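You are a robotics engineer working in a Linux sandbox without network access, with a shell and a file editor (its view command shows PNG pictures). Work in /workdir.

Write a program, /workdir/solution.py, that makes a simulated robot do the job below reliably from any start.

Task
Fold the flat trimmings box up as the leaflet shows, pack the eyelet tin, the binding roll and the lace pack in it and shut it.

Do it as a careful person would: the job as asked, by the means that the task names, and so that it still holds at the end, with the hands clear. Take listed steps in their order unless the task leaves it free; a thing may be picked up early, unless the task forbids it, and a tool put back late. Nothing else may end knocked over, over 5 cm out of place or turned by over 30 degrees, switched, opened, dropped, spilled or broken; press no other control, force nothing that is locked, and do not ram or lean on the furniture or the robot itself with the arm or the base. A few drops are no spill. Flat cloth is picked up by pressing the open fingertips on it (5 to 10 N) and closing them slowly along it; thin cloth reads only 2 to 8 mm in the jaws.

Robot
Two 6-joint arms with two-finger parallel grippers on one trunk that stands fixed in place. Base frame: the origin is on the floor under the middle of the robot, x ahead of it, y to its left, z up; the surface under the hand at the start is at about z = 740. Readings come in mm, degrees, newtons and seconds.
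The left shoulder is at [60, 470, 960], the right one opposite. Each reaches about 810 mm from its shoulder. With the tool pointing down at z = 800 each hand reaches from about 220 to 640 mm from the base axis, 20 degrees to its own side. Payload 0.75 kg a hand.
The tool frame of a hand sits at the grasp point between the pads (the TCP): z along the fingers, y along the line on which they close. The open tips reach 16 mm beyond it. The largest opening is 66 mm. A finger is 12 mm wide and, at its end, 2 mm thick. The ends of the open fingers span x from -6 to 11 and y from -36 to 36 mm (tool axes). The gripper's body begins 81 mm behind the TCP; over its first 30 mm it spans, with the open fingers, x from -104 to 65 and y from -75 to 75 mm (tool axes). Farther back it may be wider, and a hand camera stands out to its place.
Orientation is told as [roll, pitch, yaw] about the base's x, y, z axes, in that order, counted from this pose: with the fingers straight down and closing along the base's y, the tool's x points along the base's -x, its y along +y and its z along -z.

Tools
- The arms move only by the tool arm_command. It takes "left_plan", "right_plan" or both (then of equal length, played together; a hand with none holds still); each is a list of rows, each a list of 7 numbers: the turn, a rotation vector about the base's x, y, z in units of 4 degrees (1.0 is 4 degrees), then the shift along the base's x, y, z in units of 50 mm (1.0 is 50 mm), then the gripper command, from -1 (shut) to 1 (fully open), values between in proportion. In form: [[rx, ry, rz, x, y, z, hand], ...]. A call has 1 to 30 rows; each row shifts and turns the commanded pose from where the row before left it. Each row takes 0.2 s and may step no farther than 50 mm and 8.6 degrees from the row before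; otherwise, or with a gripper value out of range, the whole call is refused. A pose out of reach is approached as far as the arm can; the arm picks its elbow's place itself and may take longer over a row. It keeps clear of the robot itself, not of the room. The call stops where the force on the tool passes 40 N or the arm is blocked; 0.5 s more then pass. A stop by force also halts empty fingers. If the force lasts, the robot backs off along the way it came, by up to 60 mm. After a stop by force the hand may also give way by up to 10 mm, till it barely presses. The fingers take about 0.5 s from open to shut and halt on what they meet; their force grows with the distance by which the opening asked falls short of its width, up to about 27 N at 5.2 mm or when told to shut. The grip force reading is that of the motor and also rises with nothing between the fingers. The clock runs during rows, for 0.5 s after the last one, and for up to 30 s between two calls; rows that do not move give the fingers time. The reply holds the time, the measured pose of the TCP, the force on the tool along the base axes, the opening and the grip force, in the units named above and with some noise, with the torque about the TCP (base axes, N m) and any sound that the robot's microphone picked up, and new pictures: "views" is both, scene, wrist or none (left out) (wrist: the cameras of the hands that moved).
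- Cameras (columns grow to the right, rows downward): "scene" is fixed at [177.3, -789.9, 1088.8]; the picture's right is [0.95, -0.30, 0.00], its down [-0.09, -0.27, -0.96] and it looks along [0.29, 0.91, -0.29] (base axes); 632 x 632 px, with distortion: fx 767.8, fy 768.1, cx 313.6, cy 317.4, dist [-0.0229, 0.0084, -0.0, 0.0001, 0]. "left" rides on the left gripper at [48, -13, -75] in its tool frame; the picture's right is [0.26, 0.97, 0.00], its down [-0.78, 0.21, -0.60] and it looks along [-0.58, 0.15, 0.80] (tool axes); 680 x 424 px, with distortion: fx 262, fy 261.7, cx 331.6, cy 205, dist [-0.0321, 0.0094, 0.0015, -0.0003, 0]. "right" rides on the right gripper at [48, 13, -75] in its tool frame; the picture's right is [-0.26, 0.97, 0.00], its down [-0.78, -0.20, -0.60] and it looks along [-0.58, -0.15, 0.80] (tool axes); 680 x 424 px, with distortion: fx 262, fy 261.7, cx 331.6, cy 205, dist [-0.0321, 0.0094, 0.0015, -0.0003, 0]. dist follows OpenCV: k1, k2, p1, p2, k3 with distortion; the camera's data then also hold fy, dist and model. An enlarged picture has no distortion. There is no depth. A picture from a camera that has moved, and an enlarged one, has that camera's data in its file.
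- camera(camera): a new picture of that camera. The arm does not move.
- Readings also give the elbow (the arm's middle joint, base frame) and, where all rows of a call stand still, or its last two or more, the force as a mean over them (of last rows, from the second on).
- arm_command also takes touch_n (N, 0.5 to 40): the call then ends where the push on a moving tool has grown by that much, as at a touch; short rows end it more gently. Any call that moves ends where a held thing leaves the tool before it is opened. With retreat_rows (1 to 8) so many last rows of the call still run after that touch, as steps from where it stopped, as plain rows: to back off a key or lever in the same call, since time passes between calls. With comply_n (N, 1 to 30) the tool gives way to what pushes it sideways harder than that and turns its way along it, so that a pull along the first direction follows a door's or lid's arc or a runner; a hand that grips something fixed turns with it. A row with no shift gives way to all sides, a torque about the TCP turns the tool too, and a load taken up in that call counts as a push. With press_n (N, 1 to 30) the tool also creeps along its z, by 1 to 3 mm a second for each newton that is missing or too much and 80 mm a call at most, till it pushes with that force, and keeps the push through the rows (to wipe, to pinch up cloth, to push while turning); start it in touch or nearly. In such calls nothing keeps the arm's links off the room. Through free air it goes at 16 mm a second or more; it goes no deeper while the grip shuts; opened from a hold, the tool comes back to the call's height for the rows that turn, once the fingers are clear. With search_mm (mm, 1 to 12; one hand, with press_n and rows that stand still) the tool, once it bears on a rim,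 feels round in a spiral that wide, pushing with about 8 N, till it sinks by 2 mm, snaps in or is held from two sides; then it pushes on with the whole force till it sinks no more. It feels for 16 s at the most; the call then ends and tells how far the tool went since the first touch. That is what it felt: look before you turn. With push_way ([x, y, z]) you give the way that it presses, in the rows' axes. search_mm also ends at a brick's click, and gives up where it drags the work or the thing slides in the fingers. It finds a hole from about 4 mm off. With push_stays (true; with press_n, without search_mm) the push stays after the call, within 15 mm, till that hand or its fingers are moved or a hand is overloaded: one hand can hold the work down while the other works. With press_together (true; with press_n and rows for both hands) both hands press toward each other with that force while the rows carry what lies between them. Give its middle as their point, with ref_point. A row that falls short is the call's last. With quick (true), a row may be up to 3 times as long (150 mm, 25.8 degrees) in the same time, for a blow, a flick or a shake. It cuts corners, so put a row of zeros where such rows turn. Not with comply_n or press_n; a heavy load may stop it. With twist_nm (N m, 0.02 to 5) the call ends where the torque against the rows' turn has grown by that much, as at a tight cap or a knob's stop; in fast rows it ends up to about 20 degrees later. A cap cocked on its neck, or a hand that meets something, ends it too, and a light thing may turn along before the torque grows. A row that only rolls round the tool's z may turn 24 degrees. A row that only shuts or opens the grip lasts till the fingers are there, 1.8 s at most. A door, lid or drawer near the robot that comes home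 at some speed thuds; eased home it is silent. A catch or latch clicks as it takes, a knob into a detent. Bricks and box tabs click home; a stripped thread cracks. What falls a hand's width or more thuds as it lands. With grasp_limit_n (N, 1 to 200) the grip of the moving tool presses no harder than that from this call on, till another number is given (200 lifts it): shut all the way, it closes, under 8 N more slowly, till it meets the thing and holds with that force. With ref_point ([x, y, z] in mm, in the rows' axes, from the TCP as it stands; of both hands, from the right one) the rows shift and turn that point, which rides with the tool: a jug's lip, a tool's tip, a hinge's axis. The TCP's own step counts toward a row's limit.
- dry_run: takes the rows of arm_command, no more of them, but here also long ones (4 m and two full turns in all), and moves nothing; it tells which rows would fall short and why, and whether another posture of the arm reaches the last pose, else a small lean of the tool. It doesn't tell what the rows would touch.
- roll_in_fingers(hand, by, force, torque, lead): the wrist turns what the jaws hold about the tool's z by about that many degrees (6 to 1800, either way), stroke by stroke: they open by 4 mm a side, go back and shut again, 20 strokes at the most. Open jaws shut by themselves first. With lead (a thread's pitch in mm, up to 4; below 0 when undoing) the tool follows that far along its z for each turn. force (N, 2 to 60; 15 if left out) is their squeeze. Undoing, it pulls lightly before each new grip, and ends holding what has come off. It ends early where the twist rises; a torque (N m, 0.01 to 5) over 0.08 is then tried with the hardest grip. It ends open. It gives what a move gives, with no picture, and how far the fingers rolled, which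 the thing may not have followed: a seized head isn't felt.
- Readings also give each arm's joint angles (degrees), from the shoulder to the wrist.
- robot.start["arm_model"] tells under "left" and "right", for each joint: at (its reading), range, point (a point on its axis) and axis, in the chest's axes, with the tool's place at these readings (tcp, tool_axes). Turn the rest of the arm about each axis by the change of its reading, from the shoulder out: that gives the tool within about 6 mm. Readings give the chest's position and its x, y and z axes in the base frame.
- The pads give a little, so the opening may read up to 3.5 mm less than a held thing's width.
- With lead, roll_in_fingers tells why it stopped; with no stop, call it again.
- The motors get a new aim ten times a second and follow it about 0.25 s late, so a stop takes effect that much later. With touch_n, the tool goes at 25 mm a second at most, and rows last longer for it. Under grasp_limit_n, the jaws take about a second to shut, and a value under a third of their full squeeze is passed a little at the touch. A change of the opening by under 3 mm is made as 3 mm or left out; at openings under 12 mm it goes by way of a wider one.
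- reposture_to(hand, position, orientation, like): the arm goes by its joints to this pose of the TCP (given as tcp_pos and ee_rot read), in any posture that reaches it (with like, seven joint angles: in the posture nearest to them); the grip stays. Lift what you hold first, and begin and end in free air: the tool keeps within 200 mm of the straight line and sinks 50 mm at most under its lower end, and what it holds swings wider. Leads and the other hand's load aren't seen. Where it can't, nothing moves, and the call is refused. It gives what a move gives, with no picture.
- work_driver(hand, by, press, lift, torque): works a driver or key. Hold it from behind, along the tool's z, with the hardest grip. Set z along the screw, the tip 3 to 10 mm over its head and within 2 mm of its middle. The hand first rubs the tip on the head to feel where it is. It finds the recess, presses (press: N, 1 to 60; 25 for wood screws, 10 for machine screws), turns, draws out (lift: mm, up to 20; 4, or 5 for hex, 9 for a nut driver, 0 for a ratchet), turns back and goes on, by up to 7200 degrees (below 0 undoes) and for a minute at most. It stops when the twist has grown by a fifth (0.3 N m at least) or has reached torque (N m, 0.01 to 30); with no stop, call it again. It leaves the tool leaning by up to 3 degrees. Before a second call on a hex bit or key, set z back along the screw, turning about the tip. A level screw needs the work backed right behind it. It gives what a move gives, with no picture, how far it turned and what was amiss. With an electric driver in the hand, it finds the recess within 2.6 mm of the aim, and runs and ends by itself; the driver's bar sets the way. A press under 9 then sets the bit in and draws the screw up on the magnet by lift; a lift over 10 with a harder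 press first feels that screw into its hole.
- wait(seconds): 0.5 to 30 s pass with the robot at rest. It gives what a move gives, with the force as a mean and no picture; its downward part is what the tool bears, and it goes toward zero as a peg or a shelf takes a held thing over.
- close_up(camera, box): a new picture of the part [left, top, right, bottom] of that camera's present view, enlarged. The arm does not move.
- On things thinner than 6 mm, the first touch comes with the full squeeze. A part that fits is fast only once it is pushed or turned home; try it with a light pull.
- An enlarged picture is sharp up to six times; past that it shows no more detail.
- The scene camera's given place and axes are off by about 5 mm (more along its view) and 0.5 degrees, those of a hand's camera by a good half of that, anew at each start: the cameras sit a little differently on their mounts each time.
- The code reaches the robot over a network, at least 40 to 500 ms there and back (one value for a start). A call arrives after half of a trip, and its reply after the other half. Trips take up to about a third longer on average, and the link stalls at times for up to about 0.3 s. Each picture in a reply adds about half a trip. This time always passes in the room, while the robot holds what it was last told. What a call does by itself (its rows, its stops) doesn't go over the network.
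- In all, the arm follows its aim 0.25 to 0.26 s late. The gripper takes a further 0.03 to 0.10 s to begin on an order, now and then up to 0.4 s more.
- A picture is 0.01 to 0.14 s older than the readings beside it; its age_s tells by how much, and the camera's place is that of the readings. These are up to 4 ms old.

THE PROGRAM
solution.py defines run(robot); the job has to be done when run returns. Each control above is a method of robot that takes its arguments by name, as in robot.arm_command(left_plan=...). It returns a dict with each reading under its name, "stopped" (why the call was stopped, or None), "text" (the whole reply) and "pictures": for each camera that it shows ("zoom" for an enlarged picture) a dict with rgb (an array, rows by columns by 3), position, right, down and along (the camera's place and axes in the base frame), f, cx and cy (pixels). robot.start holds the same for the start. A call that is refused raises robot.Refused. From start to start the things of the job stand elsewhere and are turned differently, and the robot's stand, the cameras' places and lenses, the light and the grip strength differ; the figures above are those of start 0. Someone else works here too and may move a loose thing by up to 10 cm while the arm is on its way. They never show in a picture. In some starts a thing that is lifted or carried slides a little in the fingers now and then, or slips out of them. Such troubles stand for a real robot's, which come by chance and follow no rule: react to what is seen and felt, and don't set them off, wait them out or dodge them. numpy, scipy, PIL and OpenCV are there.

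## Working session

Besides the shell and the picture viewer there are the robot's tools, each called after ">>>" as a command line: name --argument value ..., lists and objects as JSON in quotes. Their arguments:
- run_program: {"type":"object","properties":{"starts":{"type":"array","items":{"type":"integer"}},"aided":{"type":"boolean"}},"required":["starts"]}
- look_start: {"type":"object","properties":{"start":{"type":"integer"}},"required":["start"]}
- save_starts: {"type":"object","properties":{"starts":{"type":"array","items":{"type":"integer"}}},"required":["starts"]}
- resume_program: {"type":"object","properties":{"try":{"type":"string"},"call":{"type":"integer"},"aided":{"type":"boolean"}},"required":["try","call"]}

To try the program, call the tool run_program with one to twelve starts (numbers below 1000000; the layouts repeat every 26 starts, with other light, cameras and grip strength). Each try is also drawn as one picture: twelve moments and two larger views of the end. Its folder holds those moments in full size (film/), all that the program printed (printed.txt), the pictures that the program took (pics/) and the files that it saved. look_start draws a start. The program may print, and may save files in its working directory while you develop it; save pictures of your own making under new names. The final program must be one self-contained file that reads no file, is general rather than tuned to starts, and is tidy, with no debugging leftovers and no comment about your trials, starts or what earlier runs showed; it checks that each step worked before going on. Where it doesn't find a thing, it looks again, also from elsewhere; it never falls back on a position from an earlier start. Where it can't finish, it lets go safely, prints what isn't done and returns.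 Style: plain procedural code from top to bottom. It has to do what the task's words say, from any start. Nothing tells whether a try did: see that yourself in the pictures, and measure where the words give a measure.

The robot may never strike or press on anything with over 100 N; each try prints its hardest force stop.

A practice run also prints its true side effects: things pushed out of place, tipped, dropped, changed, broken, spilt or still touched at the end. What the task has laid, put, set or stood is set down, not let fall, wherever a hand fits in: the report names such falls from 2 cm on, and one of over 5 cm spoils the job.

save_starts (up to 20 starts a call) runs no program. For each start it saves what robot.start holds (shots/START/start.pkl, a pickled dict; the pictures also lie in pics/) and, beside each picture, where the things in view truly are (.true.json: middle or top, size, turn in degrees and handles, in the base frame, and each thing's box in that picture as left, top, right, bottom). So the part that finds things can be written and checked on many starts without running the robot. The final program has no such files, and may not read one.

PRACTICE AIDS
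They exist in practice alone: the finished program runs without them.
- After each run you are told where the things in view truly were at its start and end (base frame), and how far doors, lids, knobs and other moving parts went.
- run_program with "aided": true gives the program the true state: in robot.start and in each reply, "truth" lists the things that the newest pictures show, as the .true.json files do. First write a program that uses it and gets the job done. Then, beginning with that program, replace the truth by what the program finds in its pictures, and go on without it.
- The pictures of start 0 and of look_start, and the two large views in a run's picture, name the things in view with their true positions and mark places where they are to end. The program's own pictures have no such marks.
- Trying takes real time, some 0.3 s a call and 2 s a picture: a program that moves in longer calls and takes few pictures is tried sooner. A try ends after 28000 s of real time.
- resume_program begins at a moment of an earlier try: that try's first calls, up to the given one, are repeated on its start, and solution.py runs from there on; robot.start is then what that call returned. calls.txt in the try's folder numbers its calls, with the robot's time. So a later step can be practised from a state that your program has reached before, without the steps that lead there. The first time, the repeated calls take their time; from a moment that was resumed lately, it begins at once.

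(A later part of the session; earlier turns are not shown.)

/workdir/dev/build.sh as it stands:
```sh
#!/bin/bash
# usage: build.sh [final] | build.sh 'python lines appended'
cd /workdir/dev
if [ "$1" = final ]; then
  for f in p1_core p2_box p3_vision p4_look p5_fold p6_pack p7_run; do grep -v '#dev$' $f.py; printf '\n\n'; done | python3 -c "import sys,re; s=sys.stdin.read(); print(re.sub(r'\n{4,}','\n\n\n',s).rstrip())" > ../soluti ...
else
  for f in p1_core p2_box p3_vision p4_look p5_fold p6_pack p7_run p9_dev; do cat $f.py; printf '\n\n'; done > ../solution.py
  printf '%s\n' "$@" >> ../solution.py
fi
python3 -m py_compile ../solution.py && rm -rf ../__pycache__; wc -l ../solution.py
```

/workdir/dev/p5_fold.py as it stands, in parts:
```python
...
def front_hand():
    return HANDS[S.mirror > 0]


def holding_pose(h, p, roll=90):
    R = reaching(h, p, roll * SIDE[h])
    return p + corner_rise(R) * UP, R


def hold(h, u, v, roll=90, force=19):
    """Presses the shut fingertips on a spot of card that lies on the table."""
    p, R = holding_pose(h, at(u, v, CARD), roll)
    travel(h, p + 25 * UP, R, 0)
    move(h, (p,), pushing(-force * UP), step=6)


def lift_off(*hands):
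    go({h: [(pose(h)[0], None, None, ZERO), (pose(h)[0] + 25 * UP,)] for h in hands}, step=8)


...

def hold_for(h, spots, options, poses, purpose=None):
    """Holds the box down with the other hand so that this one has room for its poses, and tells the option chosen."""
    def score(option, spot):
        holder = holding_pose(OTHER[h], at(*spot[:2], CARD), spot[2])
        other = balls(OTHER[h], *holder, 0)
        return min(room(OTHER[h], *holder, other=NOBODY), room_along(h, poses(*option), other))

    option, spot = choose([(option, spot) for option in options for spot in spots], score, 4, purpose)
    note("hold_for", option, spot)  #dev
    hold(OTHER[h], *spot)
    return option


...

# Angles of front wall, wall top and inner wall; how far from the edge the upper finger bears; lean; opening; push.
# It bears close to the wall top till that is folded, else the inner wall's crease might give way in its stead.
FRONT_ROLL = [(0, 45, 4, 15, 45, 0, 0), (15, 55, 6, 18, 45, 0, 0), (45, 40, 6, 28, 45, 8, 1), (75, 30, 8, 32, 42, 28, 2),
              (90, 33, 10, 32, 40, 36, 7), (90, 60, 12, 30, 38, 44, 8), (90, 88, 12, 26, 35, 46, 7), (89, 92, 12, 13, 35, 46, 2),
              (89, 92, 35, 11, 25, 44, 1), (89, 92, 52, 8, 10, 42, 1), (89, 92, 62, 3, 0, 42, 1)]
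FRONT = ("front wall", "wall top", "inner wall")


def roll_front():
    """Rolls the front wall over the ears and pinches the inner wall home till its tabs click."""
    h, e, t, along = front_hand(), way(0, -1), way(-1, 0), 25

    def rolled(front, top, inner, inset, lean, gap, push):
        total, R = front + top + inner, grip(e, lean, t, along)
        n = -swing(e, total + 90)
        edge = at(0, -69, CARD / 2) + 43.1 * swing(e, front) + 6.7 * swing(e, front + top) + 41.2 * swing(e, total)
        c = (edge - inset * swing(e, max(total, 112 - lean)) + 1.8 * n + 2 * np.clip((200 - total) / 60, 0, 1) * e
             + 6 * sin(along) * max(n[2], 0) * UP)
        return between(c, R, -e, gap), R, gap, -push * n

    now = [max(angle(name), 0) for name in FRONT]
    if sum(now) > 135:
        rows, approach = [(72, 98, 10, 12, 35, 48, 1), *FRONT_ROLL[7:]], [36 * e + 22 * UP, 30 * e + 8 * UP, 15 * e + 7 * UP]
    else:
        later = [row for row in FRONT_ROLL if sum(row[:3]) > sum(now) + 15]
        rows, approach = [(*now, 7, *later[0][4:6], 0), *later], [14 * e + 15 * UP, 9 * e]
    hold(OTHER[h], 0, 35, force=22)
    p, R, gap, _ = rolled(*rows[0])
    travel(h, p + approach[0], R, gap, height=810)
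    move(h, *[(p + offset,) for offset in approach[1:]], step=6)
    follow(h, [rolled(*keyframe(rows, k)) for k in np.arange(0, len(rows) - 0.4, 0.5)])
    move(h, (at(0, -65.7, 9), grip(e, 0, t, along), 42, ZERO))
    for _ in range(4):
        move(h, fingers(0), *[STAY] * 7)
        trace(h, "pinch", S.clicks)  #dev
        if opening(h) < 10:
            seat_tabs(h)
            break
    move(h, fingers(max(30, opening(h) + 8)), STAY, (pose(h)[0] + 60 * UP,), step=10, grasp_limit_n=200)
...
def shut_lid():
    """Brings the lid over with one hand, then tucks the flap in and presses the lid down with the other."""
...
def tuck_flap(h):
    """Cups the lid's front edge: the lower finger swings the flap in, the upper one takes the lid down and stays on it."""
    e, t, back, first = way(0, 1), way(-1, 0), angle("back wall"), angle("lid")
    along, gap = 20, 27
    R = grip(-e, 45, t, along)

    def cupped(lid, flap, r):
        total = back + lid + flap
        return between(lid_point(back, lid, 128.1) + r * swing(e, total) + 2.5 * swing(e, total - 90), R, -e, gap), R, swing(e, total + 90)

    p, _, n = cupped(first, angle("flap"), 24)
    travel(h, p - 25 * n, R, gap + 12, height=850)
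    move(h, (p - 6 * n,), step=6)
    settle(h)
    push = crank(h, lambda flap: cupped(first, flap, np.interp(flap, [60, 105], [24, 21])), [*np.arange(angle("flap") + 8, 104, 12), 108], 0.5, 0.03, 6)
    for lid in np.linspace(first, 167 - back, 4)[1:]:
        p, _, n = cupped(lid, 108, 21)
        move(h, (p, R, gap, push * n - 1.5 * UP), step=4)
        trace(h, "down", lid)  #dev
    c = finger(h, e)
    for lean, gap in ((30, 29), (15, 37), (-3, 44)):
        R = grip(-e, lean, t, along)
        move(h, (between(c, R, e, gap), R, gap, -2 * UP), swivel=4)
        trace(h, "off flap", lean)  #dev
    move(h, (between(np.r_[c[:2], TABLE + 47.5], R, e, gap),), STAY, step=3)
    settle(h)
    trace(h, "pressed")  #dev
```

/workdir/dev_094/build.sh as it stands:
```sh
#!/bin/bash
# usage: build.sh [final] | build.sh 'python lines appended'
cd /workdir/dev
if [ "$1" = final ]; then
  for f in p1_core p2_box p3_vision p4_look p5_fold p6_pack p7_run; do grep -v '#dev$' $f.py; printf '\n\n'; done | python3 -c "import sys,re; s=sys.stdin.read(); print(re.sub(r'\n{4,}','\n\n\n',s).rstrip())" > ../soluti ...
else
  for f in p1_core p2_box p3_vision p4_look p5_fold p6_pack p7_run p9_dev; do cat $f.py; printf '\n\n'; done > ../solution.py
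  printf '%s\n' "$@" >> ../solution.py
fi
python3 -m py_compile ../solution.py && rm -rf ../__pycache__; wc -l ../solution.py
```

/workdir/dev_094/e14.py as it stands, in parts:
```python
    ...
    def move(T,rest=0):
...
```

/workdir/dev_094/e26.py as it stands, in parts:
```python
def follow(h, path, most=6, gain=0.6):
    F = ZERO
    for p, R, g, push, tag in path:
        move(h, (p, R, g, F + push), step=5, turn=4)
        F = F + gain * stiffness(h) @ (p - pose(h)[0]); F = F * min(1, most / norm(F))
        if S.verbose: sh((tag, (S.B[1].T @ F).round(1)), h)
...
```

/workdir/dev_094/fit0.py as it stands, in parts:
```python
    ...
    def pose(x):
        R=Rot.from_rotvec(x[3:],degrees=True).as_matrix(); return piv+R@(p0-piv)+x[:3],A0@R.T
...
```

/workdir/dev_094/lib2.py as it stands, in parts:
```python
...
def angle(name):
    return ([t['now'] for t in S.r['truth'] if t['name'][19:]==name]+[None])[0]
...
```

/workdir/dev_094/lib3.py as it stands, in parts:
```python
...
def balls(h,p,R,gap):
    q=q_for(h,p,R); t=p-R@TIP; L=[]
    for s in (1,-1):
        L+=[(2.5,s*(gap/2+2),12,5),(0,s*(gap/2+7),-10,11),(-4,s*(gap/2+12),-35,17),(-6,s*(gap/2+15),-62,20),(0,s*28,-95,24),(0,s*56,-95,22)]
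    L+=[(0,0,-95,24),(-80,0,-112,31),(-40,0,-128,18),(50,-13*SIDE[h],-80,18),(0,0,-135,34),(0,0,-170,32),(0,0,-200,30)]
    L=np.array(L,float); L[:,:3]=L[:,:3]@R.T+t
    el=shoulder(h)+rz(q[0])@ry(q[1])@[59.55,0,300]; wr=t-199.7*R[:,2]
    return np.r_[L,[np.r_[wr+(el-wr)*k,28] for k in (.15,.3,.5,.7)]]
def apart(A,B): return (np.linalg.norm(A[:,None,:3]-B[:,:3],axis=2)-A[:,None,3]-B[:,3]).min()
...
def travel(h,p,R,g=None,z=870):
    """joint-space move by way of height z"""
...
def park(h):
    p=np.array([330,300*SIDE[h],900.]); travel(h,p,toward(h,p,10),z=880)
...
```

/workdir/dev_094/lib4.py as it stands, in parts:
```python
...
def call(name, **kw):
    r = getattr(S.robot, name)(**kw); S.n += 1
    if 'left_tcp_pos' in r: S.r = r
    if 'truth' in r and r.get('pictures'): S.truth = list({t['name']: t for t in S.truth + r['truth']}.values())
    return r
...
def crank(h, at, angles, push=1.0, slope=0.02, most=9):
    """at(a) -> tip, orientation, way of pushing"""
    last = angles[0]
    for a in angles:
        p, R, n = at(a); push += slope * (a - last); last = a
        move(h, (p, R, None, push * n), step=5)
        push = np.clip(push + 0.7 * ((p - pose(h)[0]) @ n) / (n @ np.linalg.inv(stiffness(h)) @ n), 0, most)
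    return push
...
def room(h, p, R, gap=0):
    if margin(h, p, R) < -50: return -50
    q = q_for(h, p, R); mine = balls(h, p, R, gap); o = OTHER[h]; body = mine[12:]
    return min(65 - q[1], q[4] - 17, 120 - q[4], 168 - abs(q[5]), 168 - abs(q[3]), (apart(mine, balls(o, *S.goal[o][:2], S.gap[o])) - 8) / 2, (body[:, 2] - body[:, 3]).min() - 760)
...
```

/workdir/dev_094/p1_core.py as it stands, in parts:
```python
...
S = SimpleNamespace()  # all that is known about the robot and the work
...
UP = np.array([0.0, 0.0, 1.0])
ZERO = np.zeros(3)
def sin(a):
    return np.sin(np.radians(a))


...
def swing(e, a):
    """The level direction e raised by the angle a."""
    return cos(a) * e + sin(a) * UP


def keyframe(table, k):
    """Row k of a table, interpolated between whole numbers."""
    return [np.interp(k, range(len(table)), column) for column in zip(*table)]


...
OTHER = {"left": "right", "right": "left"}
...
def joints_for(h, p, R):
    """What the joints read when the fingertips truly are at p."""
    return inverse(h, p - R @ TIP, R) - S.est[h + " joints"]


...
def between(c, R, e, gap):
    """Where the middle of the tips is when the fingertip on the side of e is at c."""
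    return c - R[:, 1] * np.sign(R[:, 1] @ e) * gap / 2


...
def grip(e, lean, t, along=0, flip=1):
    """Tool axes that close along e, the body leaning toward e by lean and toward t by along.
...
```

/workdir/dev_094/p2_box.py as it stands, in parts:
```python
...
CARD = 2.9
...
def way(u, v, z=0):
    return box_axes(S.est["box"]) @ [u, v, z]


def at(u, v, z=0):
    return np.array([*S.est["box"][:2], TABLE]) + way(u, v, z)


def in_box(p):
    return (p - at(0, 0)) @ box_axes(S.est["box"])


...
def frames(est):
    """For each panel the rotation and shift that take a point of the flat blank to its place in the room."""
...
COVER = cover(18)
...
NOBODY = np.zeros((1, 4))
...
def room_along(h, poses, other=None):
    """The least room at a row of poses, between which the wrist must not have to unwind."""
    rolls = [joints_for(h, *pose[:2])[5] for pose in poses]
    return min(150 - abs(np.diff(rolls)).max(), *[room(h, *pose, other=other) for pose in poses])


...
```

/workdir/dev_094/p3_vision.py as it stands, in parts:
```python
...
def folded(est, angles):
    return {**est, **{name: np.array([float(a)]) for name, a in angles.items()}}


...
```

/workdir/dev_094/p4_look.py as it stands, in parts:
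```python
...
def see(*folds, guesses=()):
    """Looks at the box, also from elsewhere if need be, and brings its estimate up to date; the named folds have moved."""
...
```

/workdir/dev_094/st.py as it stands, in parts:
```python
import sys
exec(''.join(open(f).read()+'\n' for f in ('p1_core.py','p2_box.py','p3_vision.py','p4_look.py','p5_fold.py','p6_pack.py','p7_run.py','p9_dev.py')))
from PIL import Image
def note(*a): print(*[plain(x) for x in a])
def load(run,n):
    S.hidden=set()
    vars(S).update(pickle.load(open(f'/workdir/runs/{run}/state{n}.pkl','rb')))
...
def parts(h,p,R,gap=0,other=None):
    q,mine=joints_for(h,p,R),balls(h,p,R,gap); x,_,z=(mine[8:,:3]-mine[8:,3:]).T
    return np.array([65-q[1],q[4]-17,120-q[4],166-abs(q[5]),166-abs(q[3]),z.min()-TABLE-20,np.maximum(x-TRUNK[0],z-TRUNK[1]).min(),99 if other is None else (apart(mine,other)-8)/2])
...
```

View /tmp/m.png

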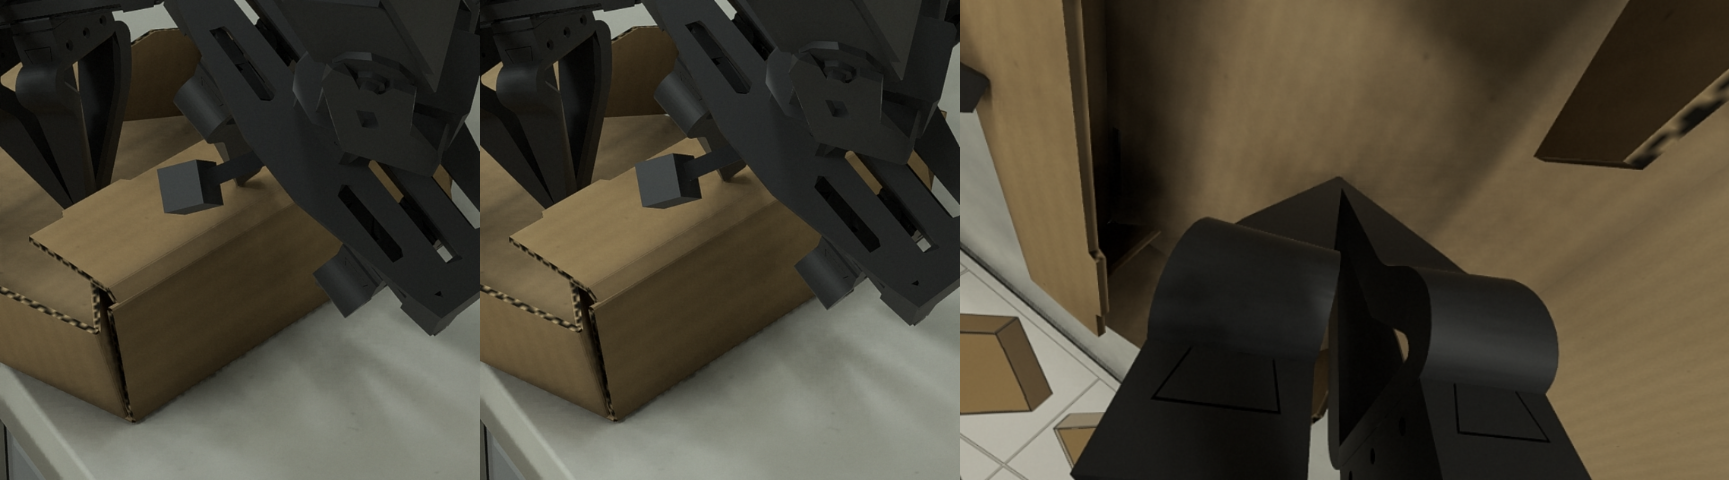

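```bash
cd /workdir/dev; cp ../dev_094/p5_fold.py p5_fold.py; python3 - <<'E'
s=open('p5_fold.py').read()
a=s.index('# Angles of front wall, wall top and inner wall;'); b=s.index('    now = [max(angle(name), 0) for name in FRONT]')
s=s[:a]+'''# Angles of front wall, wall top and inner wall; how far from the edge the upper finger bears; lean; opening; push.
TOP_CREASE = [(0, 20, 28, 14, 45, 0, 1), (0, 22, 42, 29, 45, 0, 4), (0, 42, 40, 30, 45, 0, 8), (0, 65, 35, 27, 45, 0, 7)]
FRONT_ROLL = [(0, 45, 4, 15, 45, 0, 0), (15, 62, 6, 13, 42, 0, 0), (45, 65, 6, 12, 40, 10, 0), (65, 70, 8, 12, 38, 30, 0),
              (72, 98, 10, 12, 35, 48, 1), (88, 88, 10, 12, 35, 46, 1), (89, 92, 35, 11, 25, 44, 1), (89, 92, 52, 8, 10, 42, 1),
              (89, 92, 62, 3, 0, 42, 1)]
FRONT = ("front wall", "wall top", "inner wall")


def rolled(front, top, inner, inset, lean, gap, push, aside=0, along=25, flip=1):
    """The point of a path at which the upper finger bears on the inner wall as in a row of these tables."""
    e, total = way(0, -1), front + top + inner
    R, n = grip(e, lean, way(-1, 0), along, flip), -swing(e, total + 90)
    edge = at(aside, -69, CARD / 2) + 43.1 * swing(e, front) + 6.7 * swing(e, front + top) + 41.2 * swing(e, total)
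    c = (edge - inset * swing(e, max(total, 112 - lean)) + 1.8 * n + 2 * np.clip((200 - total) / 60, 0, 1) * e
         + 6 * abs(sin(along)) * max(n[2], 0) * UP)
    return between(c, R, -e, gap), R, gap, -push * n


def crease_wall_top():
    """Holds the front wall flat and pushes the inner wall up close to its root, so that the wall top's crease must give way."""
    h, e = front_hand(), way(0, -1)
    rows = [(0, max(angle("wall top") + angle("inner wall"), 0), 0, 7, 45, 0, 0), *TOP_CREASE]
    options = [(aside, along, flip) for aside in (0, -30, 30) for along in (25, 15, 30) for flip in (1, -1)]
    option = hold_for(h, [(0, -92, 90), (0, -92, 0)], options, lambda *option: [rolled(*row, *option)[:3] for row in rows], force=22)
    p, R, gap, _ = rolled(*rows[0], *option)
    travel(h, p + 14 * e + 15 * UP, R, gap, height=810)
    move(h, (p + 9 * e,), step=6)
    follow(h, [rolled(*keyframe(rows, k), *option) for k in np.arange(0, len(rows) - 0.4, 0.5)])
    move(h, (pose(h)[0], None, None, ZERO), (pose(h)[0] + 45 * e + 5 * UP,), step=8)
    S.est = folded(S.est, {"wall top": 35, "inner wall": 12})
    park(h)
    lift_off(OTHER[h])


def roll_front():
    """Rolls the front wall over the ears and pinches the inner wall home till its tabs click."""
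    h, e, t, along = front_hand(), way(0, -1), way(-1, 0), 25
'''+s[b:]
s=s.replace("def hold_for(h, spots, options, poses, purpose=None):","def hold_for(h, spots, options, poses, purpose=None, force=19):")
s=s.replace("    hold(OTHER[h], *spot)\n","    hold(OTHER[h], *spot, force=force)\n")
open('p5_fold.py','w').write(s)
E
cat > /tmp/a.py <<'E'
exec(open('st.py').read())
for run,n in (('094_start14',384),('094_start4',353),('094_start9',372),('094_start12',320),('094_start0',384)):
  load(run,n)
  h=front_hand(); o=OTHER[h]; box=S.est['box'].copy()
  rows=[(0,12,0,7,45,0,0),*TOP_CREASE]
  if run.endswith('14'):
    for r in rows: print(r,in_box(rolled(*r)[0]))
  for dy in (0,25):
    S.est['box']=box+[0,dy*S.mirror,0]
    for spot in ((0,-92,90),(0,-92,0),(0,-92,-90),(0,-92,45)):
        hp=holding_pose(o,at(*spot[:2],CARD),spot[2]); ob=balls(o,*hp,0)
        pts=np.concatenate([COVER[nm]@R.T+t for nm,(R,t) in frames(S.est).items() if 'ear' in nm or 'side' in nm])
        sc={(a,al,f):round(room_along(h,[rolled(*r,a,al,f)[:3] for r in rows],ob)) for a in (0,-40,40) for al in (25,10) for f in (1,)}
        print(run[4:],dy,spot,'holder',round(room(o,*hp,other=NOBODY),1),'q3',round(joints_for(o,*hp)[2]),'walls',round(apart(ob,pts)),list(sc.values()))
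E
python3 /tmp/a.py
```

```text
(0, 12, 0, 7, 45, 0, 0) [  -0.  -158.6    3.2]
(0, 20, 28, 14, 45, 0, 1) [  -0.  -143.8   20.3]
(0, 22, 42, 29, 45, 0, 4) [   0.  -128.7   13.5]
(0, 42, 40, 30, 45, 0, 8) [  -0.  -122.4   16.8]
(0, 65, 35, 27, 45, 0, 7) [  -0.  -116.2   22.3]
start14 0 (0, -92, 90) holder 3.2 q3 61 walls 22 [-8, -2, -8, -2, -8, -2]
start14 0 (0, -92, 0) holder 3.0 q3 60 walls 9 [-8, -2, -8, -2, -8, -2]
start14 0 (0, -92, -90) holder 3.2 q3 61 walls 14 [-8, -2, -8, -2, -8, -2]
start14 0 (0, -92, 45) holder 3.0 q3 60 walls 18 [-8, -2, -8, -2, -8, -2]
start14 25 (0, -92, 90) holder 4.5 q3 66 walls 22 [-8, -2, -8, -2, -8, -2]
start14 25 (0, -92, 0) holder 4.3 q3 65 walls 9 [-8, -2, -8, -2, -8, -2]
start14 25 (0, -92, -90) holder 4.5 q3 66 walls 13 [-8, -2, -8, -2, -8, -2]
start14 25 (0, -92, 45) holder 4.3 q3 65 walls 19 [-8, -2, -8, -2, -8, -2]
start4 0 (0, -92, 90) holder 3.0 q3 60 walls 22 [-8, -2, -8, -2, -8, -2]
start4 0 (0, -92, 0) holder 2.8 q3 59 walls 9 [-8, -2, -8, -2, -8, -2]
start4 0 (0, -92, -90) holder 3.0 q3 60 walls 15 [-8, -2, -8, -2, -8, -2]
start4 0 (0, -92, 45) holder 2.9 q3 59 walls 19 [-8, -2, -8, -2, -8, -2]
start4 25 (0, -92, 90) holder 4.3 q3 65 walls 22 [-8, -2, -8, -2, -8, -2]
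start4 25 (0, -92, 0) holder 4.1 q3 65 walls 10 [-8, -2, -8, -2, -8, -2]
start4 25 (0, -92, -90) holder 4.3 q3 65 walls 14 [-8, -2, -8, -2, -8, -2]
start4 25 (0, -92, 45) holder 4.2 q3 65 walls 19 [-8, -2, -8, -2, -8, -2]
start9 0 (0, -92, 90) holder 1.6 q3 61 walls 22 [-8, -2, -8, -2, -8, -2]
start9 0 (0, -92, 0) holder 2.4 q3 61 walls 10 [-8, -2, -8, -2, -8, -2]
start9 0 (0, -92, -90) holder 1.6 q3 61 walls 15 [-8, -2, -8, -2, -8, -2]
start9 0 (0, -92, 45) holder 2.3 q3 61 walls 19 [-8, -2, -8, -2, -8, -2]
start9 25 (0, -92, 90) holder 3.0 q3 66 walls 22 [-8, -2, -8, -2, -8, -2]
start9 25 (0, -92, 0) holder 3.7 q3 66 walls 10 [-8, -2, -8, -2, -8, -2]
start9 25 (0, -92, -90) holder 3.0 q3 66 walls 14 [-8, -2, -8, -2, -8, -2]
start9 25 (0, -92, 45) holder 3.6 q3 66 walls 19 [-8, -2, -8, -2, -8, -2]
start12 0 (0, -92, 90) holder 1.7 q3 60 walls 21 [-8, -2, -8, -2, -8, -2]
start12 0 (0, -92, 0) holder 2.5 q3 59 walls 9 [-8, -2, -8, -2, -8, -2]
start12 0 (0, -92, -90) holder 1.7 q3 60 walls 15 [-8, -2, -8, -2, -8, -2]
start12 0 (0, -92, 45) holder 2.3 q3 60 walls 18 [-8, -2, -8, -2, -8, -2]
start12 25 (0, -92, 90) holder 2.9 q3 65 walls 22 [-8, -2, -8, -2, -8, -2]
start12 25 (0, -92, 0) holder 3.7 q3 65 walls 9 [-8, -2, -8, -2, -8, -2]
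start12 25 (0, -92, -90) holder 2.9 q3 65 walls 14 [-8, -2, -8, -2, -8, -2]
start12 25 (0, -92, 45) holder 3.5 q3 65 walls 18 [-8, -2, -8, -2, -8, -2]
start0 0 (0, -92, 90) holder 2.9 q3 60 walls 22 [-8, -2, -8, -2, -8, -2]
start0 0 (0, -92, 0) holder 2.7 q3 59 walls 9 [-8, -2, -8, -2, -8, -2]
start0 0 (0, -92, -90) holder 2.9 q3 60 walls 13 [-8, -2, -8, -2, -8, -2]
start0 0 (0, -92, 45) holder 2.8 q3 59 walls 18 [-8, -2, -8, -2, -8, -2]
start0 25 (0, -92, 90) holder 4.2 q3 65 walls 22 [-8, -2, -8, -2, -8, -2]
start0 25 (0, -92, 0) holder 4.0 q3 64 walls 9 [-8, -2, -8, -2, -8, -2]
start0 25 (0, -92, -90) holder 4.2 q3 65 walls 12 [-8, -2, -8, -2, -8, -2]
start0 25 (0, -92, 45) holder 4.1 q3 64 walls 18 [-8, -2, -8, -2, -8, -2]
```

```bash
cd /workdir/dev; python3 - <<'E'
s=open('p5_fold.py').read()
s=s.replace("def hold_for(h, spots, options, poses, purpose=None, force=19):","def hold_for(h, spots, options, poses, purpose=None):")
s=s.replace("    hold(OTHER[h], *spot, force=force)\n","    hold(OTHER[h], *spot)\n")
s=s.replace("def rolled(front, top, inner, inset, lean, gap, push, aside=0, along=25, flip=1):","def rolled(front, top, inner, inset, lean, gap, push):")
s=s.replace("R, n = grip(e, lean, way(-1, 0), along, flip), -swing(e, total + 90)","R, n = grip(e, lean, way(-1, 0), 25), -swing(e, total + 90)")
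s=s.replace("edge = at(aside, -69, CARD / 2)","edge = at(0, -69, CARD / 2)").replace("+ 6 * abs(sin(along)) * max(n[2], 0) * UP)","+ 6 * sin(25) * max(n[2], 0) * UP)")
a=s.index("    options = [(aside, along, flip) for aside"); b=s.index("    travel(h, p + 14 * e + 15 * UP")
s=s[:a]+"    hold(OTHER[h], 0, -92, force=22)\n    p, R, gap, _ = rolled(*rows[0])\n"+s[b:]
s=s.replace("rolled(*keyframe(rows, k), *option)","rolled(*keyframe(rows, k))")
# tuck farther
s=s.replace("""    push = crank(h, lambda flap: cupped(first, flap, np.interp(flap, [60, 105], [24, 21])), [*np.arange(angle("flap") + 8, 104, 12), 108], 0.5, 0.03, 6)
    for lid in np.linspace(first, 167 - back, 4)[1:]:
        p, _, n = cupped(lid, 108, 21)
""","""    push = crank(h, lambda flap: cupped(first, flap, np.interp(flap, [60, 105], [24, 21])), [*np.arange(angle("flap") + 8, 122, 12), 128], 0.5, 0.025, 6)
    for lid in np.linspace(first, 168 - back, 4)[1:]:
        p, _, n = cupped(lid, 124, 21)
""").replace("along, gap = 20, 27","along, gap = 20, 25")
open('p5_fold.py','w').write(s)
E
cat > /tmp/a.py <<'E'
exec(open('st.py').read())
for run,n in (('094_start14',384),('094_start4',353)):
  load(run,n)
  h=front_hand(); o=OTHER[h]
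  ob=balls(o,*holding_pose(o,at(0,-92,CARD),90),0)
  print([ (round(apart(balls(h,*rolled(*r)[:3]),ob)), parts(h,*rolled(*r)[:3]).round()) for r in [(0,12,0,7,45,0,0),*TOP_CREASE]])
E
python3 /tmp/a.py
cat > x3.py <<'E'
RESUME=[("094_start14",384,3),("094_start2",640,7),("094_start4",353,3),("094_start7",672,7)]; VERBOSE=2
def shut_box():
    shut_lid(); see("back wall", "lid"); call("wait", seconds=20); see("back wall", "lid")
GUESSES=[dict(zip(FRONT, angles)) for angles in ((0, 0, 0), (0, 14, 0), (0, 35, 10), (30, 45, 0), (50, 55, 10), (51, 55, 55), (89, 88, 92))]
def lock_front():
    crease_wall_top(); see(guesses=GUESSES); roll_front(); see(guesses=GUESSES); note("clicks", S.clicks)
E
./build.sh "$(cat x3.py)"
```

```text
[(59, array([ 22.,  25.,  78.,  98.,  77.,  -8., 153.,  99.])), (46, array([ 25.,  24.,  79., 101.,  77.,  10., 161.,  99.])), (30, array([ 24.,  23.,  80., 100.,  74.,   3., 155.,  99.])), (25, array([ 24.,  22.,  81., 100.,  74.,   6., 158.,  99.])), (21, array([ 25.,  22.,  81., 101.,  74.,  12., 162.,  99.]))]
[(59, array([ 22.,  26.,  77.,  95.,  80.,  -8., 159.,  99.])), (46, array([ 24.,  25.,  78.,  98.,  80.,  10., 160.,  99.])), (30, array([ 23.,  24.,  79.,  97.,  78.,   3., 154.,  99.])), (25, array([ 24.,  23.,  80.,  97.,  77.,   6., 157.,  99.])), (21, array([ 25.,  23.,  80.,  98.,  77.,  12., 162.,  99.]))]
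2020 ../solution.py
```

>>> resume_program --try "094_start14" --call 384 --aided true

```text
start 14: the program ran to its end; ended at 852 s after 97 calls; force stops 0; side effects: none; picture: runs/098_start14/film.png
truly, at the start (base frame, mm): flat trimmings box middle [480.0, -144.0, 741.0], turned 19.0 degrees; eyelet tin middle [595.0, 287.0, 748.0], turned -75.0 degrees; flat trimmings box inside top [479.0, -143.0, 743.0], turned 19.0 degrees; binding roll middle [502.0, 170.0, 748.0], turned -160.0 degrees; lace pack middle [572.0, -345.0, 748.0], turned -153.0 degrees; flat trimmings box lid flap middle [396.0, 99.0, 741.0], turned to 0.0 degrees (shut 90.0, open 0.0); flat trimmings box left lid wing middle [324.0, -9.0, 741.0], turned to 0.0 degrees (shut 90.0, open 0.0); flat trimmings box lid middle [422.0, 22.0, 741.0], turned to 0.0 degrees (shut 90.0, open 0.0); flat trimmings box left side middle [373.0, -181.0, 741.0], turned to 0.0 degrees (shut 90.0, open 0.0); flat trimmings box left back ear middle [344.0, -96.0, 741.0], turned to 0.0 degrees (shut 90.0, open 0.0); flat trimmings box left front ear middle [403.0, -269.0, 741.0], turned to -0.0 degrees (shut 90.0, open 0.0); flat trimmings box right lid wing middle [519.0, 58.0, 741.0], turned to 0.0 degrees (shut 90.0, open 0.0); flat trimmings box back wall middle [450.0, -59.0, 741.0], turned to -0.0 degrees (shut 90.0, open 0.0); flat trimmings box front wall middle [509.0, -230.0, 741.0], turned to -0.0 degrees (shut 90.0, open 0.0); flat trimmings box wall top middle [517.0, -254.0, 741.0], turned to -0.0 degrees (shut 90.0, open 0.0); flat trimmings box right back ear middle [557.0, -22.0, 741.0], turned to 0.0 degrees (shut 90.0, open 0.0)
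truly, at the end (base frame, mm): flat trimmings box middle [396.0, -20.0, 742.0], turned 24.0 degrees; eyelet tin middle [595.0, 287.0, 748.0], turned -75.0 degrees; flat trimmings box inside top [396.0, -19.0, 743.0], turned 24.0 degrees; binding roll middle [477.0, 290.0, 748.0], turned -160.0 degrees; lace pack middle [572.0, -345.0, 748.0], turned -153.0 degrees; flat trimmings box left front ear middle [363.0, -109.0, 765.0], turned to 86.4 degrees (shut 90.0, open 0.0); flat trimmings box inner wall middle [448.0, -137.0, 764.0], turned to 26.3 degrees (shut 90.0, open 0.0); flat trimmings box left side middle [311.0, -58.0, 763.0], turned to 85.5 degrees (shut 90.0, open 0.0); flat trimmings box wall top middle [443.0, -126.0, 744.0], turned to 35.5 degrees (shut 90.0, open 0.0); flat trimmings box lid flap middle [292.0, 215.0, 742.0], turned to 0.3 degrees (shut 90.0, open 0.0); flat trimmings box front wall middle [433.0, -103.0, 742.0], turned to 0.0 degrees (shut 90.0, open 0.0); flat trimmings box right lid wing middle [418.0, 185.0, 742.0], turned to 0.2 degrees (shut 90.0, open 0.0); flat trimmings box right front ear middle [485.0, -55.0, 766.0], turned to 86.5 degrees (shut 90.0, open 0.0); flat trimmings box lid middle [325.0, 141.0, 742.0], turned to -0.1 degrees (shut 90.0, open 0.0); flat trimmings box left back ear middle [305.0, 15.0, 765.0], turned to 81.6 degrees (shut 90.0, open 0.0); flat trimmings box right back ear middle [433.0, 71.0, 766.0], turned to 82.4 degrees (shut 90.0, open 0.0)
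truly, parts that move: flat trimmings box lid flap turns from 90 (shut) to 0 (open) degrees: 0 at the start, 0 to 0.3 on the way, 0.3 at the end; flat trimmings box left lid wing turns from 90 (shut) to 0 (open) degrees: 0 at the start, 0 to 0 on the way, 0 at the end; flat trimmings box lid turns from 90 (shut) to 0 (open) degrees: 0 at the start, -0.1 to 0 on the way, -0.1 at the end; flat trimmings box left side turns from 90 (shut) to 0 (open) degrees: 0 at the start, 0 to 85.6 on the way, 85.5 at the end; flat trimmings box left back ear turns from 90 (shut) to 0 (open) degrees: 0 at the start, 0 to 81.7 on the way, 81.6 at the end; flat trimmings box left front ear turns from 90 (shut) to 0 (open) degrees: -0 at the start, -0 to 86.5 on the way, 86.4 at the end; flat trimmings box right lid wing turns from 90 (shut) to 0 (open) degrees: 0 at the start, 0 to 0.3 on the way, 0.2 at the end; flat trimmings box back wall turns from 90 (shut) to 0 (open) degrees: -0 at the start, -0.3 to 0.1 on the way, 0 at the end
The box is folded, packed and shut.
```

>>> resume_program --try "094_start2" --call 640 --aided true

```text
start 2: the program ran to its end; ended at 1418 s after 67 calls; force stops 0; side effects: none; picture: runs/099_start2/film.png
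truly, at the start (base frame, mm): flat trimmings box middle [368.0, 9.0, 741.0], turned 159.0 degrees; eyelet tin middle [617.0, 252.0, 748.0], turned -89.0 degrees; flat trimmings box inside top [368.0, 7.0, 743.0], turned 159.0 degrees; binding roll middle [412.0, 291.0, 748.0], turned 39.0 degrees; lace pack middle [406.0, -317.0, 748.0], turned -149.0 degrees; flat trimmings box back wall middle [336.0, -76.0, 741.0], turned to -0.0 degrees (shut 90.0, open 0.0); flat trimmings box lid middle [305.0, -156.0, 741.0], turned to -0.0 degrees (shut 90.0, open 0.0); flat trimmings box left back ear middle [441.0, -116.0, 741.0], turned to 0.0 degrees (shut 90.0, open 0.0); flat trimmings box right back ear middle [230.0, -35.0, 741.0], turned to 0.0 degrees (shut 90.0, open 0.0); flat trimmings box left lid wing middle [400.0, -196.0, 741.0], turned to 0.0 degrees (shut 90.0, open 0.0); flat trimmings box right lid wing middle [208.0, -121.0, 741.0], turned to 0.0 degrees (shut 90.0, open 0.0); flat trimmings box lid flap middle [275.0, -231.0, 741.0], turned to 0.0 degrees (shut 90.0, open 0.0); flat trimmings box left side middle [474.0, -32.0, 741.0], turned to 0.0 degrees (shut 90.0, open 0.0); flat trimmings box right side middle [263.0, 49.0, 741.0], turned to 0.0 degrees (shut 90.0, open 0.0); flat trimmings box front wall middle [401.0, 93.0, 741.0], turned to -0.0 degrees (shut 90.0, open 0.0); flat trimmings box right front ear middle [296.0, 136.0, 741.0], turned to -0.0 degrees (shut 90.0, open 0.0)
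truly, at the end (base frame, mm): flat trimmings box middle [429.0, 31.0, 741.0], turned 152.0 degrees; eyelet tin middle [464.0, 25.0, 751.0], turned -118.0 degrees; flat trimmings box inside top [428.0, 29.0, 743.0], turned 152.0 degrees; binding roll middle [407.0, 66.0, 751.0], turned 40.0 degrees; lace pack middle [411.0, 2.0, 751.0], turned 147.0 degrees; flat trimmings box right front ear middle [403.0, 120.0, 763.0], turned to 89.5 degrees (shut 90.0, open 0.0); flat trimmings box left back ear middle [458.0, -59.0, 763.0], turned to 89.6 degrees (shut 90.0, open 0.0); flat trimmings box wall top middle [460.0, 89.0, 785.0], turned to 83.9 degrees (shut 90.0, open 0.0); flat trimmings box back wall middle [396.0, -31.0, 763.0], turned to 87.3 degrees (shut 90.0, open 0.0); flat trimmings box front wall middle [462.0, 92.0, 763.0], turned to 89.3 degrees (shut 90.0, open 0.0); flat trimmings box inner wall middle [459.0, 86.0, 764.0], turned to 95.1 degrees (shut 90.0, open 0.0); flat trimmings box lid flap middle [457.0, 82.0, 763.0], turned to 84.8 degrees (shut 90.0, open 0.0); flat trimmings box lid middle [426.0, 25.0, 782.0], turned to 94.7 degrees (shut 90.0, open 0.0); flat trimmings box right side middle [348.0, 74.0, 763.0], turned to 89.5 degrees (shut 90.0, open 0.0); flat trimmings box right lid wing middle [352.0, 67.0, 766.0], turned to 96.0 degrees (shut 90.0, open 0.0); flat trimmings box left lid wing middle [503.0, -14.0, 766.0], turned to 94.6 degrees (shut 90.0, open 0.0)
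truly, parts that move: flat trimmings box back wall turns from 90 (shut) to 0 (open) degrees: -0 at the start, -0 to 90.7 on the way, 87.3 at the end; flat trimmings box lid turns from 90 (shut) to 0 (open) degrees: -0 at the start, -0.6 to 94.7 on the way, 94.7 at the end; flat trimmings box left back ear turns from 90 (shut) to 0 (open) degrees: 0 at the start, 0 to 90.5 on the way, 89.6 at the end; flat trimmings box right back ear turns from 90 (shut) to 0 (open) degrees: 0 at the start, 0 to 90.6 on the way, 89.6 at the end; flat trimmings box left lid wing turns from 90 (shut) to 0 (open) degrees: 0 at the start, 0 to 95.1 on the way, 94.6 at the end; flat trimmings box right lid wing turns from 90 (shut) to 0 (open) degrees: 0 at the start, 0 to 96.6 on the way, 96 at the end; flat trimmings box lid flap turns from 90 (shut) to 0 (open) degrees: 0 at the start, 0 to 95.9 on the way, 84.8 at the end; flat trimmings box left side turns from 90 (shut) to 0 (open) degrees: 0 at the start, 0 to 89.5 on the way, 89.5 at the end
The box is folded, packed and shut.
```

```bash
cd /workdir/runs; for r in 098* 099*; do cut -c1-150 $r/log.txt; done
```

```text
0 resume 094_start14 384 734.6 734.6
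390 r [-1 1 0] [ 3 -169 4] err [ 3 -11 0] g 0.0 fw=-0 wt=2 iw=13 ns=86 fs=82 nfe=86 ffe=87 [396 -21 24]
392 r [-1 2 1] [ 1 -156 10] err [1 -3 -2] g 0.0 fw=-0 wt=6 iw=19 ns=86 fs=82 nfe=86 ffe=87 [396 -21 24]
394 r [-1 3 2] [ 1 -152 18] err [1 -8 -2] g 0.0 fw=-0 wt=10 iw=27 ns=86 fs=82 nfe=86 ffe=87 [396 -21 24]
396 r [-2 4 -1] [ 3 -146 21] err [3 -9 4] g 0.0 fw=-0 wt=13 iw=35 ns=86 fs=82 nfe=86 ffe=87 [396 -21 24]
398 r [-2 4 -2] [ 2 -126 16] err [2 3 3] g 0.0 fw=0 wt=18 iw=54 ns=86 fs=82 nfe=86 ffe=87 [396 -21 24]
400 r [-2 4 -2] [ 2 -125 16] err [2 0 0] g 0.0 fw=0 wt=18 iw=54 ns=86 fs=82 nfe=86 ffe=87 [396 -21 24]
402 r [-2 4 -2] [ 2 -123 17] err [2 -1 0] g 0.0 fw=0 wt=22 iw=56 ns=86 fs=82 nfe=86 ffe=87 [396 -21 24]
404 r [-2 4 -1] [ 2 -122 17] err [2 -2 -2] g 0.0 fw=0 wt=31 iw=56 ns=86 fs=82 nfe=86 ffe=87 [396 -21 24]
406 r [-1 3 -1] [ -1 -106 24] err [-1 10 1] g 0.0 fw=0 wt=77 iw=52 ns=86 fs=82 nfe=86 ffe=87 [396 -20 24]
408 r [-1 1 -2] [ -2 -105 24] err [-2 11 2] g 0.0 fw=0 wt=78 iw=52 ns=86 fs=82 nfe=86 ffe=87 [396 -20 24]
415 doubts (wall top)
415 see agree 0.73 [397.4 -20.1 23.8] [1.4 0.9 -0.2] wt=54/40 iw=12/29
421 r [0 0 1] [ 0 -135 36] err [0 -1 -1] g 0.0 fw=-0 wt=40 iw=29 ns=86 fs=82 nfe=86 ffe=87 [396 -21 24]
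423 r [0 1 1] [ 1 -130 41] err [1 -4 -2] g 0.0 fw=2 wt=43 iw=29 ns=86 fs=82 nfe=86 ffe=87 [396 -21 24]
425 r [0 1 2] [ 1 -122 46] err [1 -3 -1] g 0.0 fw=5 wt=50 iw=32 ns=86 fs=82 nfe=86 ffe=87 [396 -21 24]
427 r [-1 1 2] [ 1 -107 58] [ 1 -112 54] err [1 -3 -1] g 6.2 fw=6 wt=57 iw=37 ns=86 fs=82 nfe=86 ffe=87 [396 -21 24]
429 r [0 1 2] [ 1 -83 68] [ 1 -90 62] err [1 5 2] g 10.2 fw=0 wt=40 iw=29 ns=86 fs=82 nfe=86 ffe=87 [396 -21 24]
431 r [0 0 1] [ 1 -73 70] [ 1 -89 57] err [1 2 2] g 20.2 fw=0 wt=40 iw=29 ns=86 fs=82 nfe=86 ffe=87 [396 -21 24]
433 r [0 0 1] [ 1 -62 67] [ 1 -85 48] err [1 1 1] g 30.2 fw=0 wt=40 iw=29 ns=86 fs=82 nfe=86 ffe=87 [396 -21 24]
435 r [0 0 1] [ 1 -52 57] [ 1 -83 34] err [1 1 -1] g 39.2 fw=0 wt=40 iw=29 ns=86 fs=82 nfe=86 ffe=87 [396 -21 24]
437 r [0 0 2] [ 1 -48 47] [ 0 -87 19] err [1 -1 -1] g 48.2 fw=-0 wt=36 iw=26 ns=86 fs=82 nfe=86 ffe=87 [396 -21 24]
439 r [0 0 2] [ 2 -41 48] [ 2 -80 21] err [2 0 0] g 48.2 fw=-0 wt=36 iw=26 ns=86 fs=82 nfe=86 ffe=87 [396 -21 24]
441 r [0 0 2] [ 1 -36 45] [ 1 -73 19] err [1 -1 -1] g 45.2 fw=-0 wt=36 iw=26 ns=86 fs=82 nfe=86 ffe=87 [396 -21 24]
443 r [0 0 1] [ 3 -35 39] [ 3 -74 17] err [3 0 1] g 45.2 fw=-0 wt=36 iw=26 ns=86 fs=82 nfe=86 ffe=87 [396 -21 24]
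445 r [0 1 1] [ 3 -39 32] [ 3 -80 13] err [3 -2 2] g 45.2 fw=-0 wt=36 iw=26 ns=86 fs=82 nfe=86 ffe=87 [396 -21 24]
447 r [0 1 0] [ 3 -40 27] [ 3 -80 15] err [3 0 2] g 42.1 fw=-0 wt=36 iw=26 ns=86 fs=82 nfe=86 ffe=87 [396 -21 24]
449 r [0 1 1] [ 0 -42 17] [ 0 -84 10] err [0 -1 -3] g 42.1 fw=-0 wt=36 iw=26 ns=86 fs=82 nfe=86 ffe=87 [396 -21 24]
451 r [0 1 1] [ 1 -44 16] [ 1 -86 12] err [1 -1 -1] g 42.1 fw=-0 wt=36 iw=26 ns=86 fs=82 nfe=86 ffe=87 [396 -21 24]
453 r [0 1 1] [ 2 -44 12] [ 2 -86 12] err [2 0 0] g 42.1 fw=-0 wt=36 iw=26 ns=86 fs=82 nfe=86 ffe=87 [396 -21 24]
455 r [0 1 1] [ 2 -45 13] [ 2 -87 12] err [2 -1 0] g 42.1 fw=-0 wt=36 iw=26 ns=86 fs=82 nfe=86 ffe=86 [396 -21 24]
458 r pinch 0 [ 0 -66 7] err [0 -1 -2] g 0.0 fw=-0 wt=36 iw=26 ns=86 fs=82 nfe=86 ffe=86 [396 -21 24]
462 r dragged 0 [-1 -67 7] err [-1 -1 -3] g 0.0 fw=0 wt=36 iw=26 ns=86 fs=82 nfe=86 ffe=86 [396 -21 24]
466 r dragged 0 [-3 -68 7] err [-2 0 -3] g 0.0 fw=0 wt=36 iw=26 ns=86 fs=82 nfe=86 ffe=86 [396 -21 24]
470 r dragged 0 [-5 -68 7] err [-2 0 -3] g 0.0 fw=0 wt=36 iw=26 ns=86 fs=82 nfe=86 ffe=86 [396 -20 24]
474 r dragged 0 [-6 -68 8] err [-2 0 -2] g 0.0 fw=0 wt=36 iw=26 ns=86 fs=82 nfe=86 ffe=86 [396 -20 24]
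481 see agree 0.80 [397.6 -19.4 23.8] [1.6 0.6 -0.2] wt=39/36 iw=14/26
481 clicks 0
0 resume 094_start2 640 1291.4 1291.4
661 see agree 0.89 [431.4 38.9 152. ] [-0.6 2.9 1. ] bw=91 l=65 nbe=85/90 fbe=82/90
667 l 60.7 0.9 [ 1 -75 80] [ 1 -48 106] err [1 0 2] g 37.0 bw=91 l=68 fl=57 nwg=96 fwg=95 [432 36 151]
669 l 72.7 1.1 [ 0 -71 75] [ 0 -45 101] err [0 0 -1] g 37.0 bw=90 l=68 fl=68 nwg=96 fwg=95 [431 36 151]
671 l 84.7 1.5 [ 0 -68 72] [ 0 -42 99] err [0 -1 0] g 37.1 bw=90 l=69 fl=74 nwg=96 fwg=95 [431 36 151]
673 l 96.7 1.9 [ 0 -64 70] [ 0 -37 96] err [0 -1 -1] g 37.3 bw=90 l=69 fl=85 nwg=96 fwg=95 [431 36 151]
675 l 108.7 1.7 [ 0 -54 72] [ 0 -28 98] err [0 4 1] g 37.1 bw=87 l=75 fl=87 nwg=96 fwg=95 [429 32 152]
677 l 120.7 1.9 [ 0 -53 70] [ 0 -26 96] err [0 1 0] g 37.1 bw=85 l=77 fl=86 nwg=96 fwg=95 [429 32 152]
679 l 128 2.2 [ 0 -52 69] [ 1 -26 95] err [0 -1 -1] g 37.2 bw=85 l=78 fl=86 nwg=96 fwg=95 [428 31 153]
681 l down 68.9 [-1 -50 65] [-1 -32 83] err [-1 0 -1] g 25.4 bw=85 l=78 fl=93 nwg=96 fwg=95 [428 31 153]
683 l down 72.7 [ 2 -50 61] [ 1 -32 79] err [2 2 2] g 25.6 bw=85 l=79 fl=96 nwg=96 fwg=95 [429 30 152]
685 l down 76.5 [ 0 -51 51] [ 0 -33 68] err [0 1 0] g 25.0 bw=86 l=84 fl=94 nwg=96 fwg=95 [428 30 152]
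687 l off flap 30 [-1 -55 53] [-1 -30 68] err [-1 3 0] g 29.2 bw=86 l=84 fl=91 nwg=96 fwg=95 [429 30 152]
689 l off flap 15 [ 0 -67 58] [ 0 -31 68] err [-1 2 -1] g 37.3 bw=86 l=84 fl=91 nwg=96 fwg=95 [429 31 152]
691 l off flap -3 [ 0 -76 69] [ 0 -32 67] err [0 1 -1] g 44.2 bw=86 l=84 fl=91 nwg=96 fwg=95 [429 31 152]
695 l pressed [ 0 -77 48] [ 0 -33 46] err [0 0 -1] g 44.2 bw=87 l=95 fl=85 nwg=96 fwg=95 [429 31 152]
703 doubts (near wing)
703 see agree 0.77 [428.9 34.5 152.6] [-0.1 3.5 0.6] l=88/95 fl=87 fbe=82/90
707 doubts (near back ear)
707 see agree 0.79 [428.7 34.6 152.7] [-0.3 3.6 0.7] l=88/95 nbe=112 fbe=82/90
```

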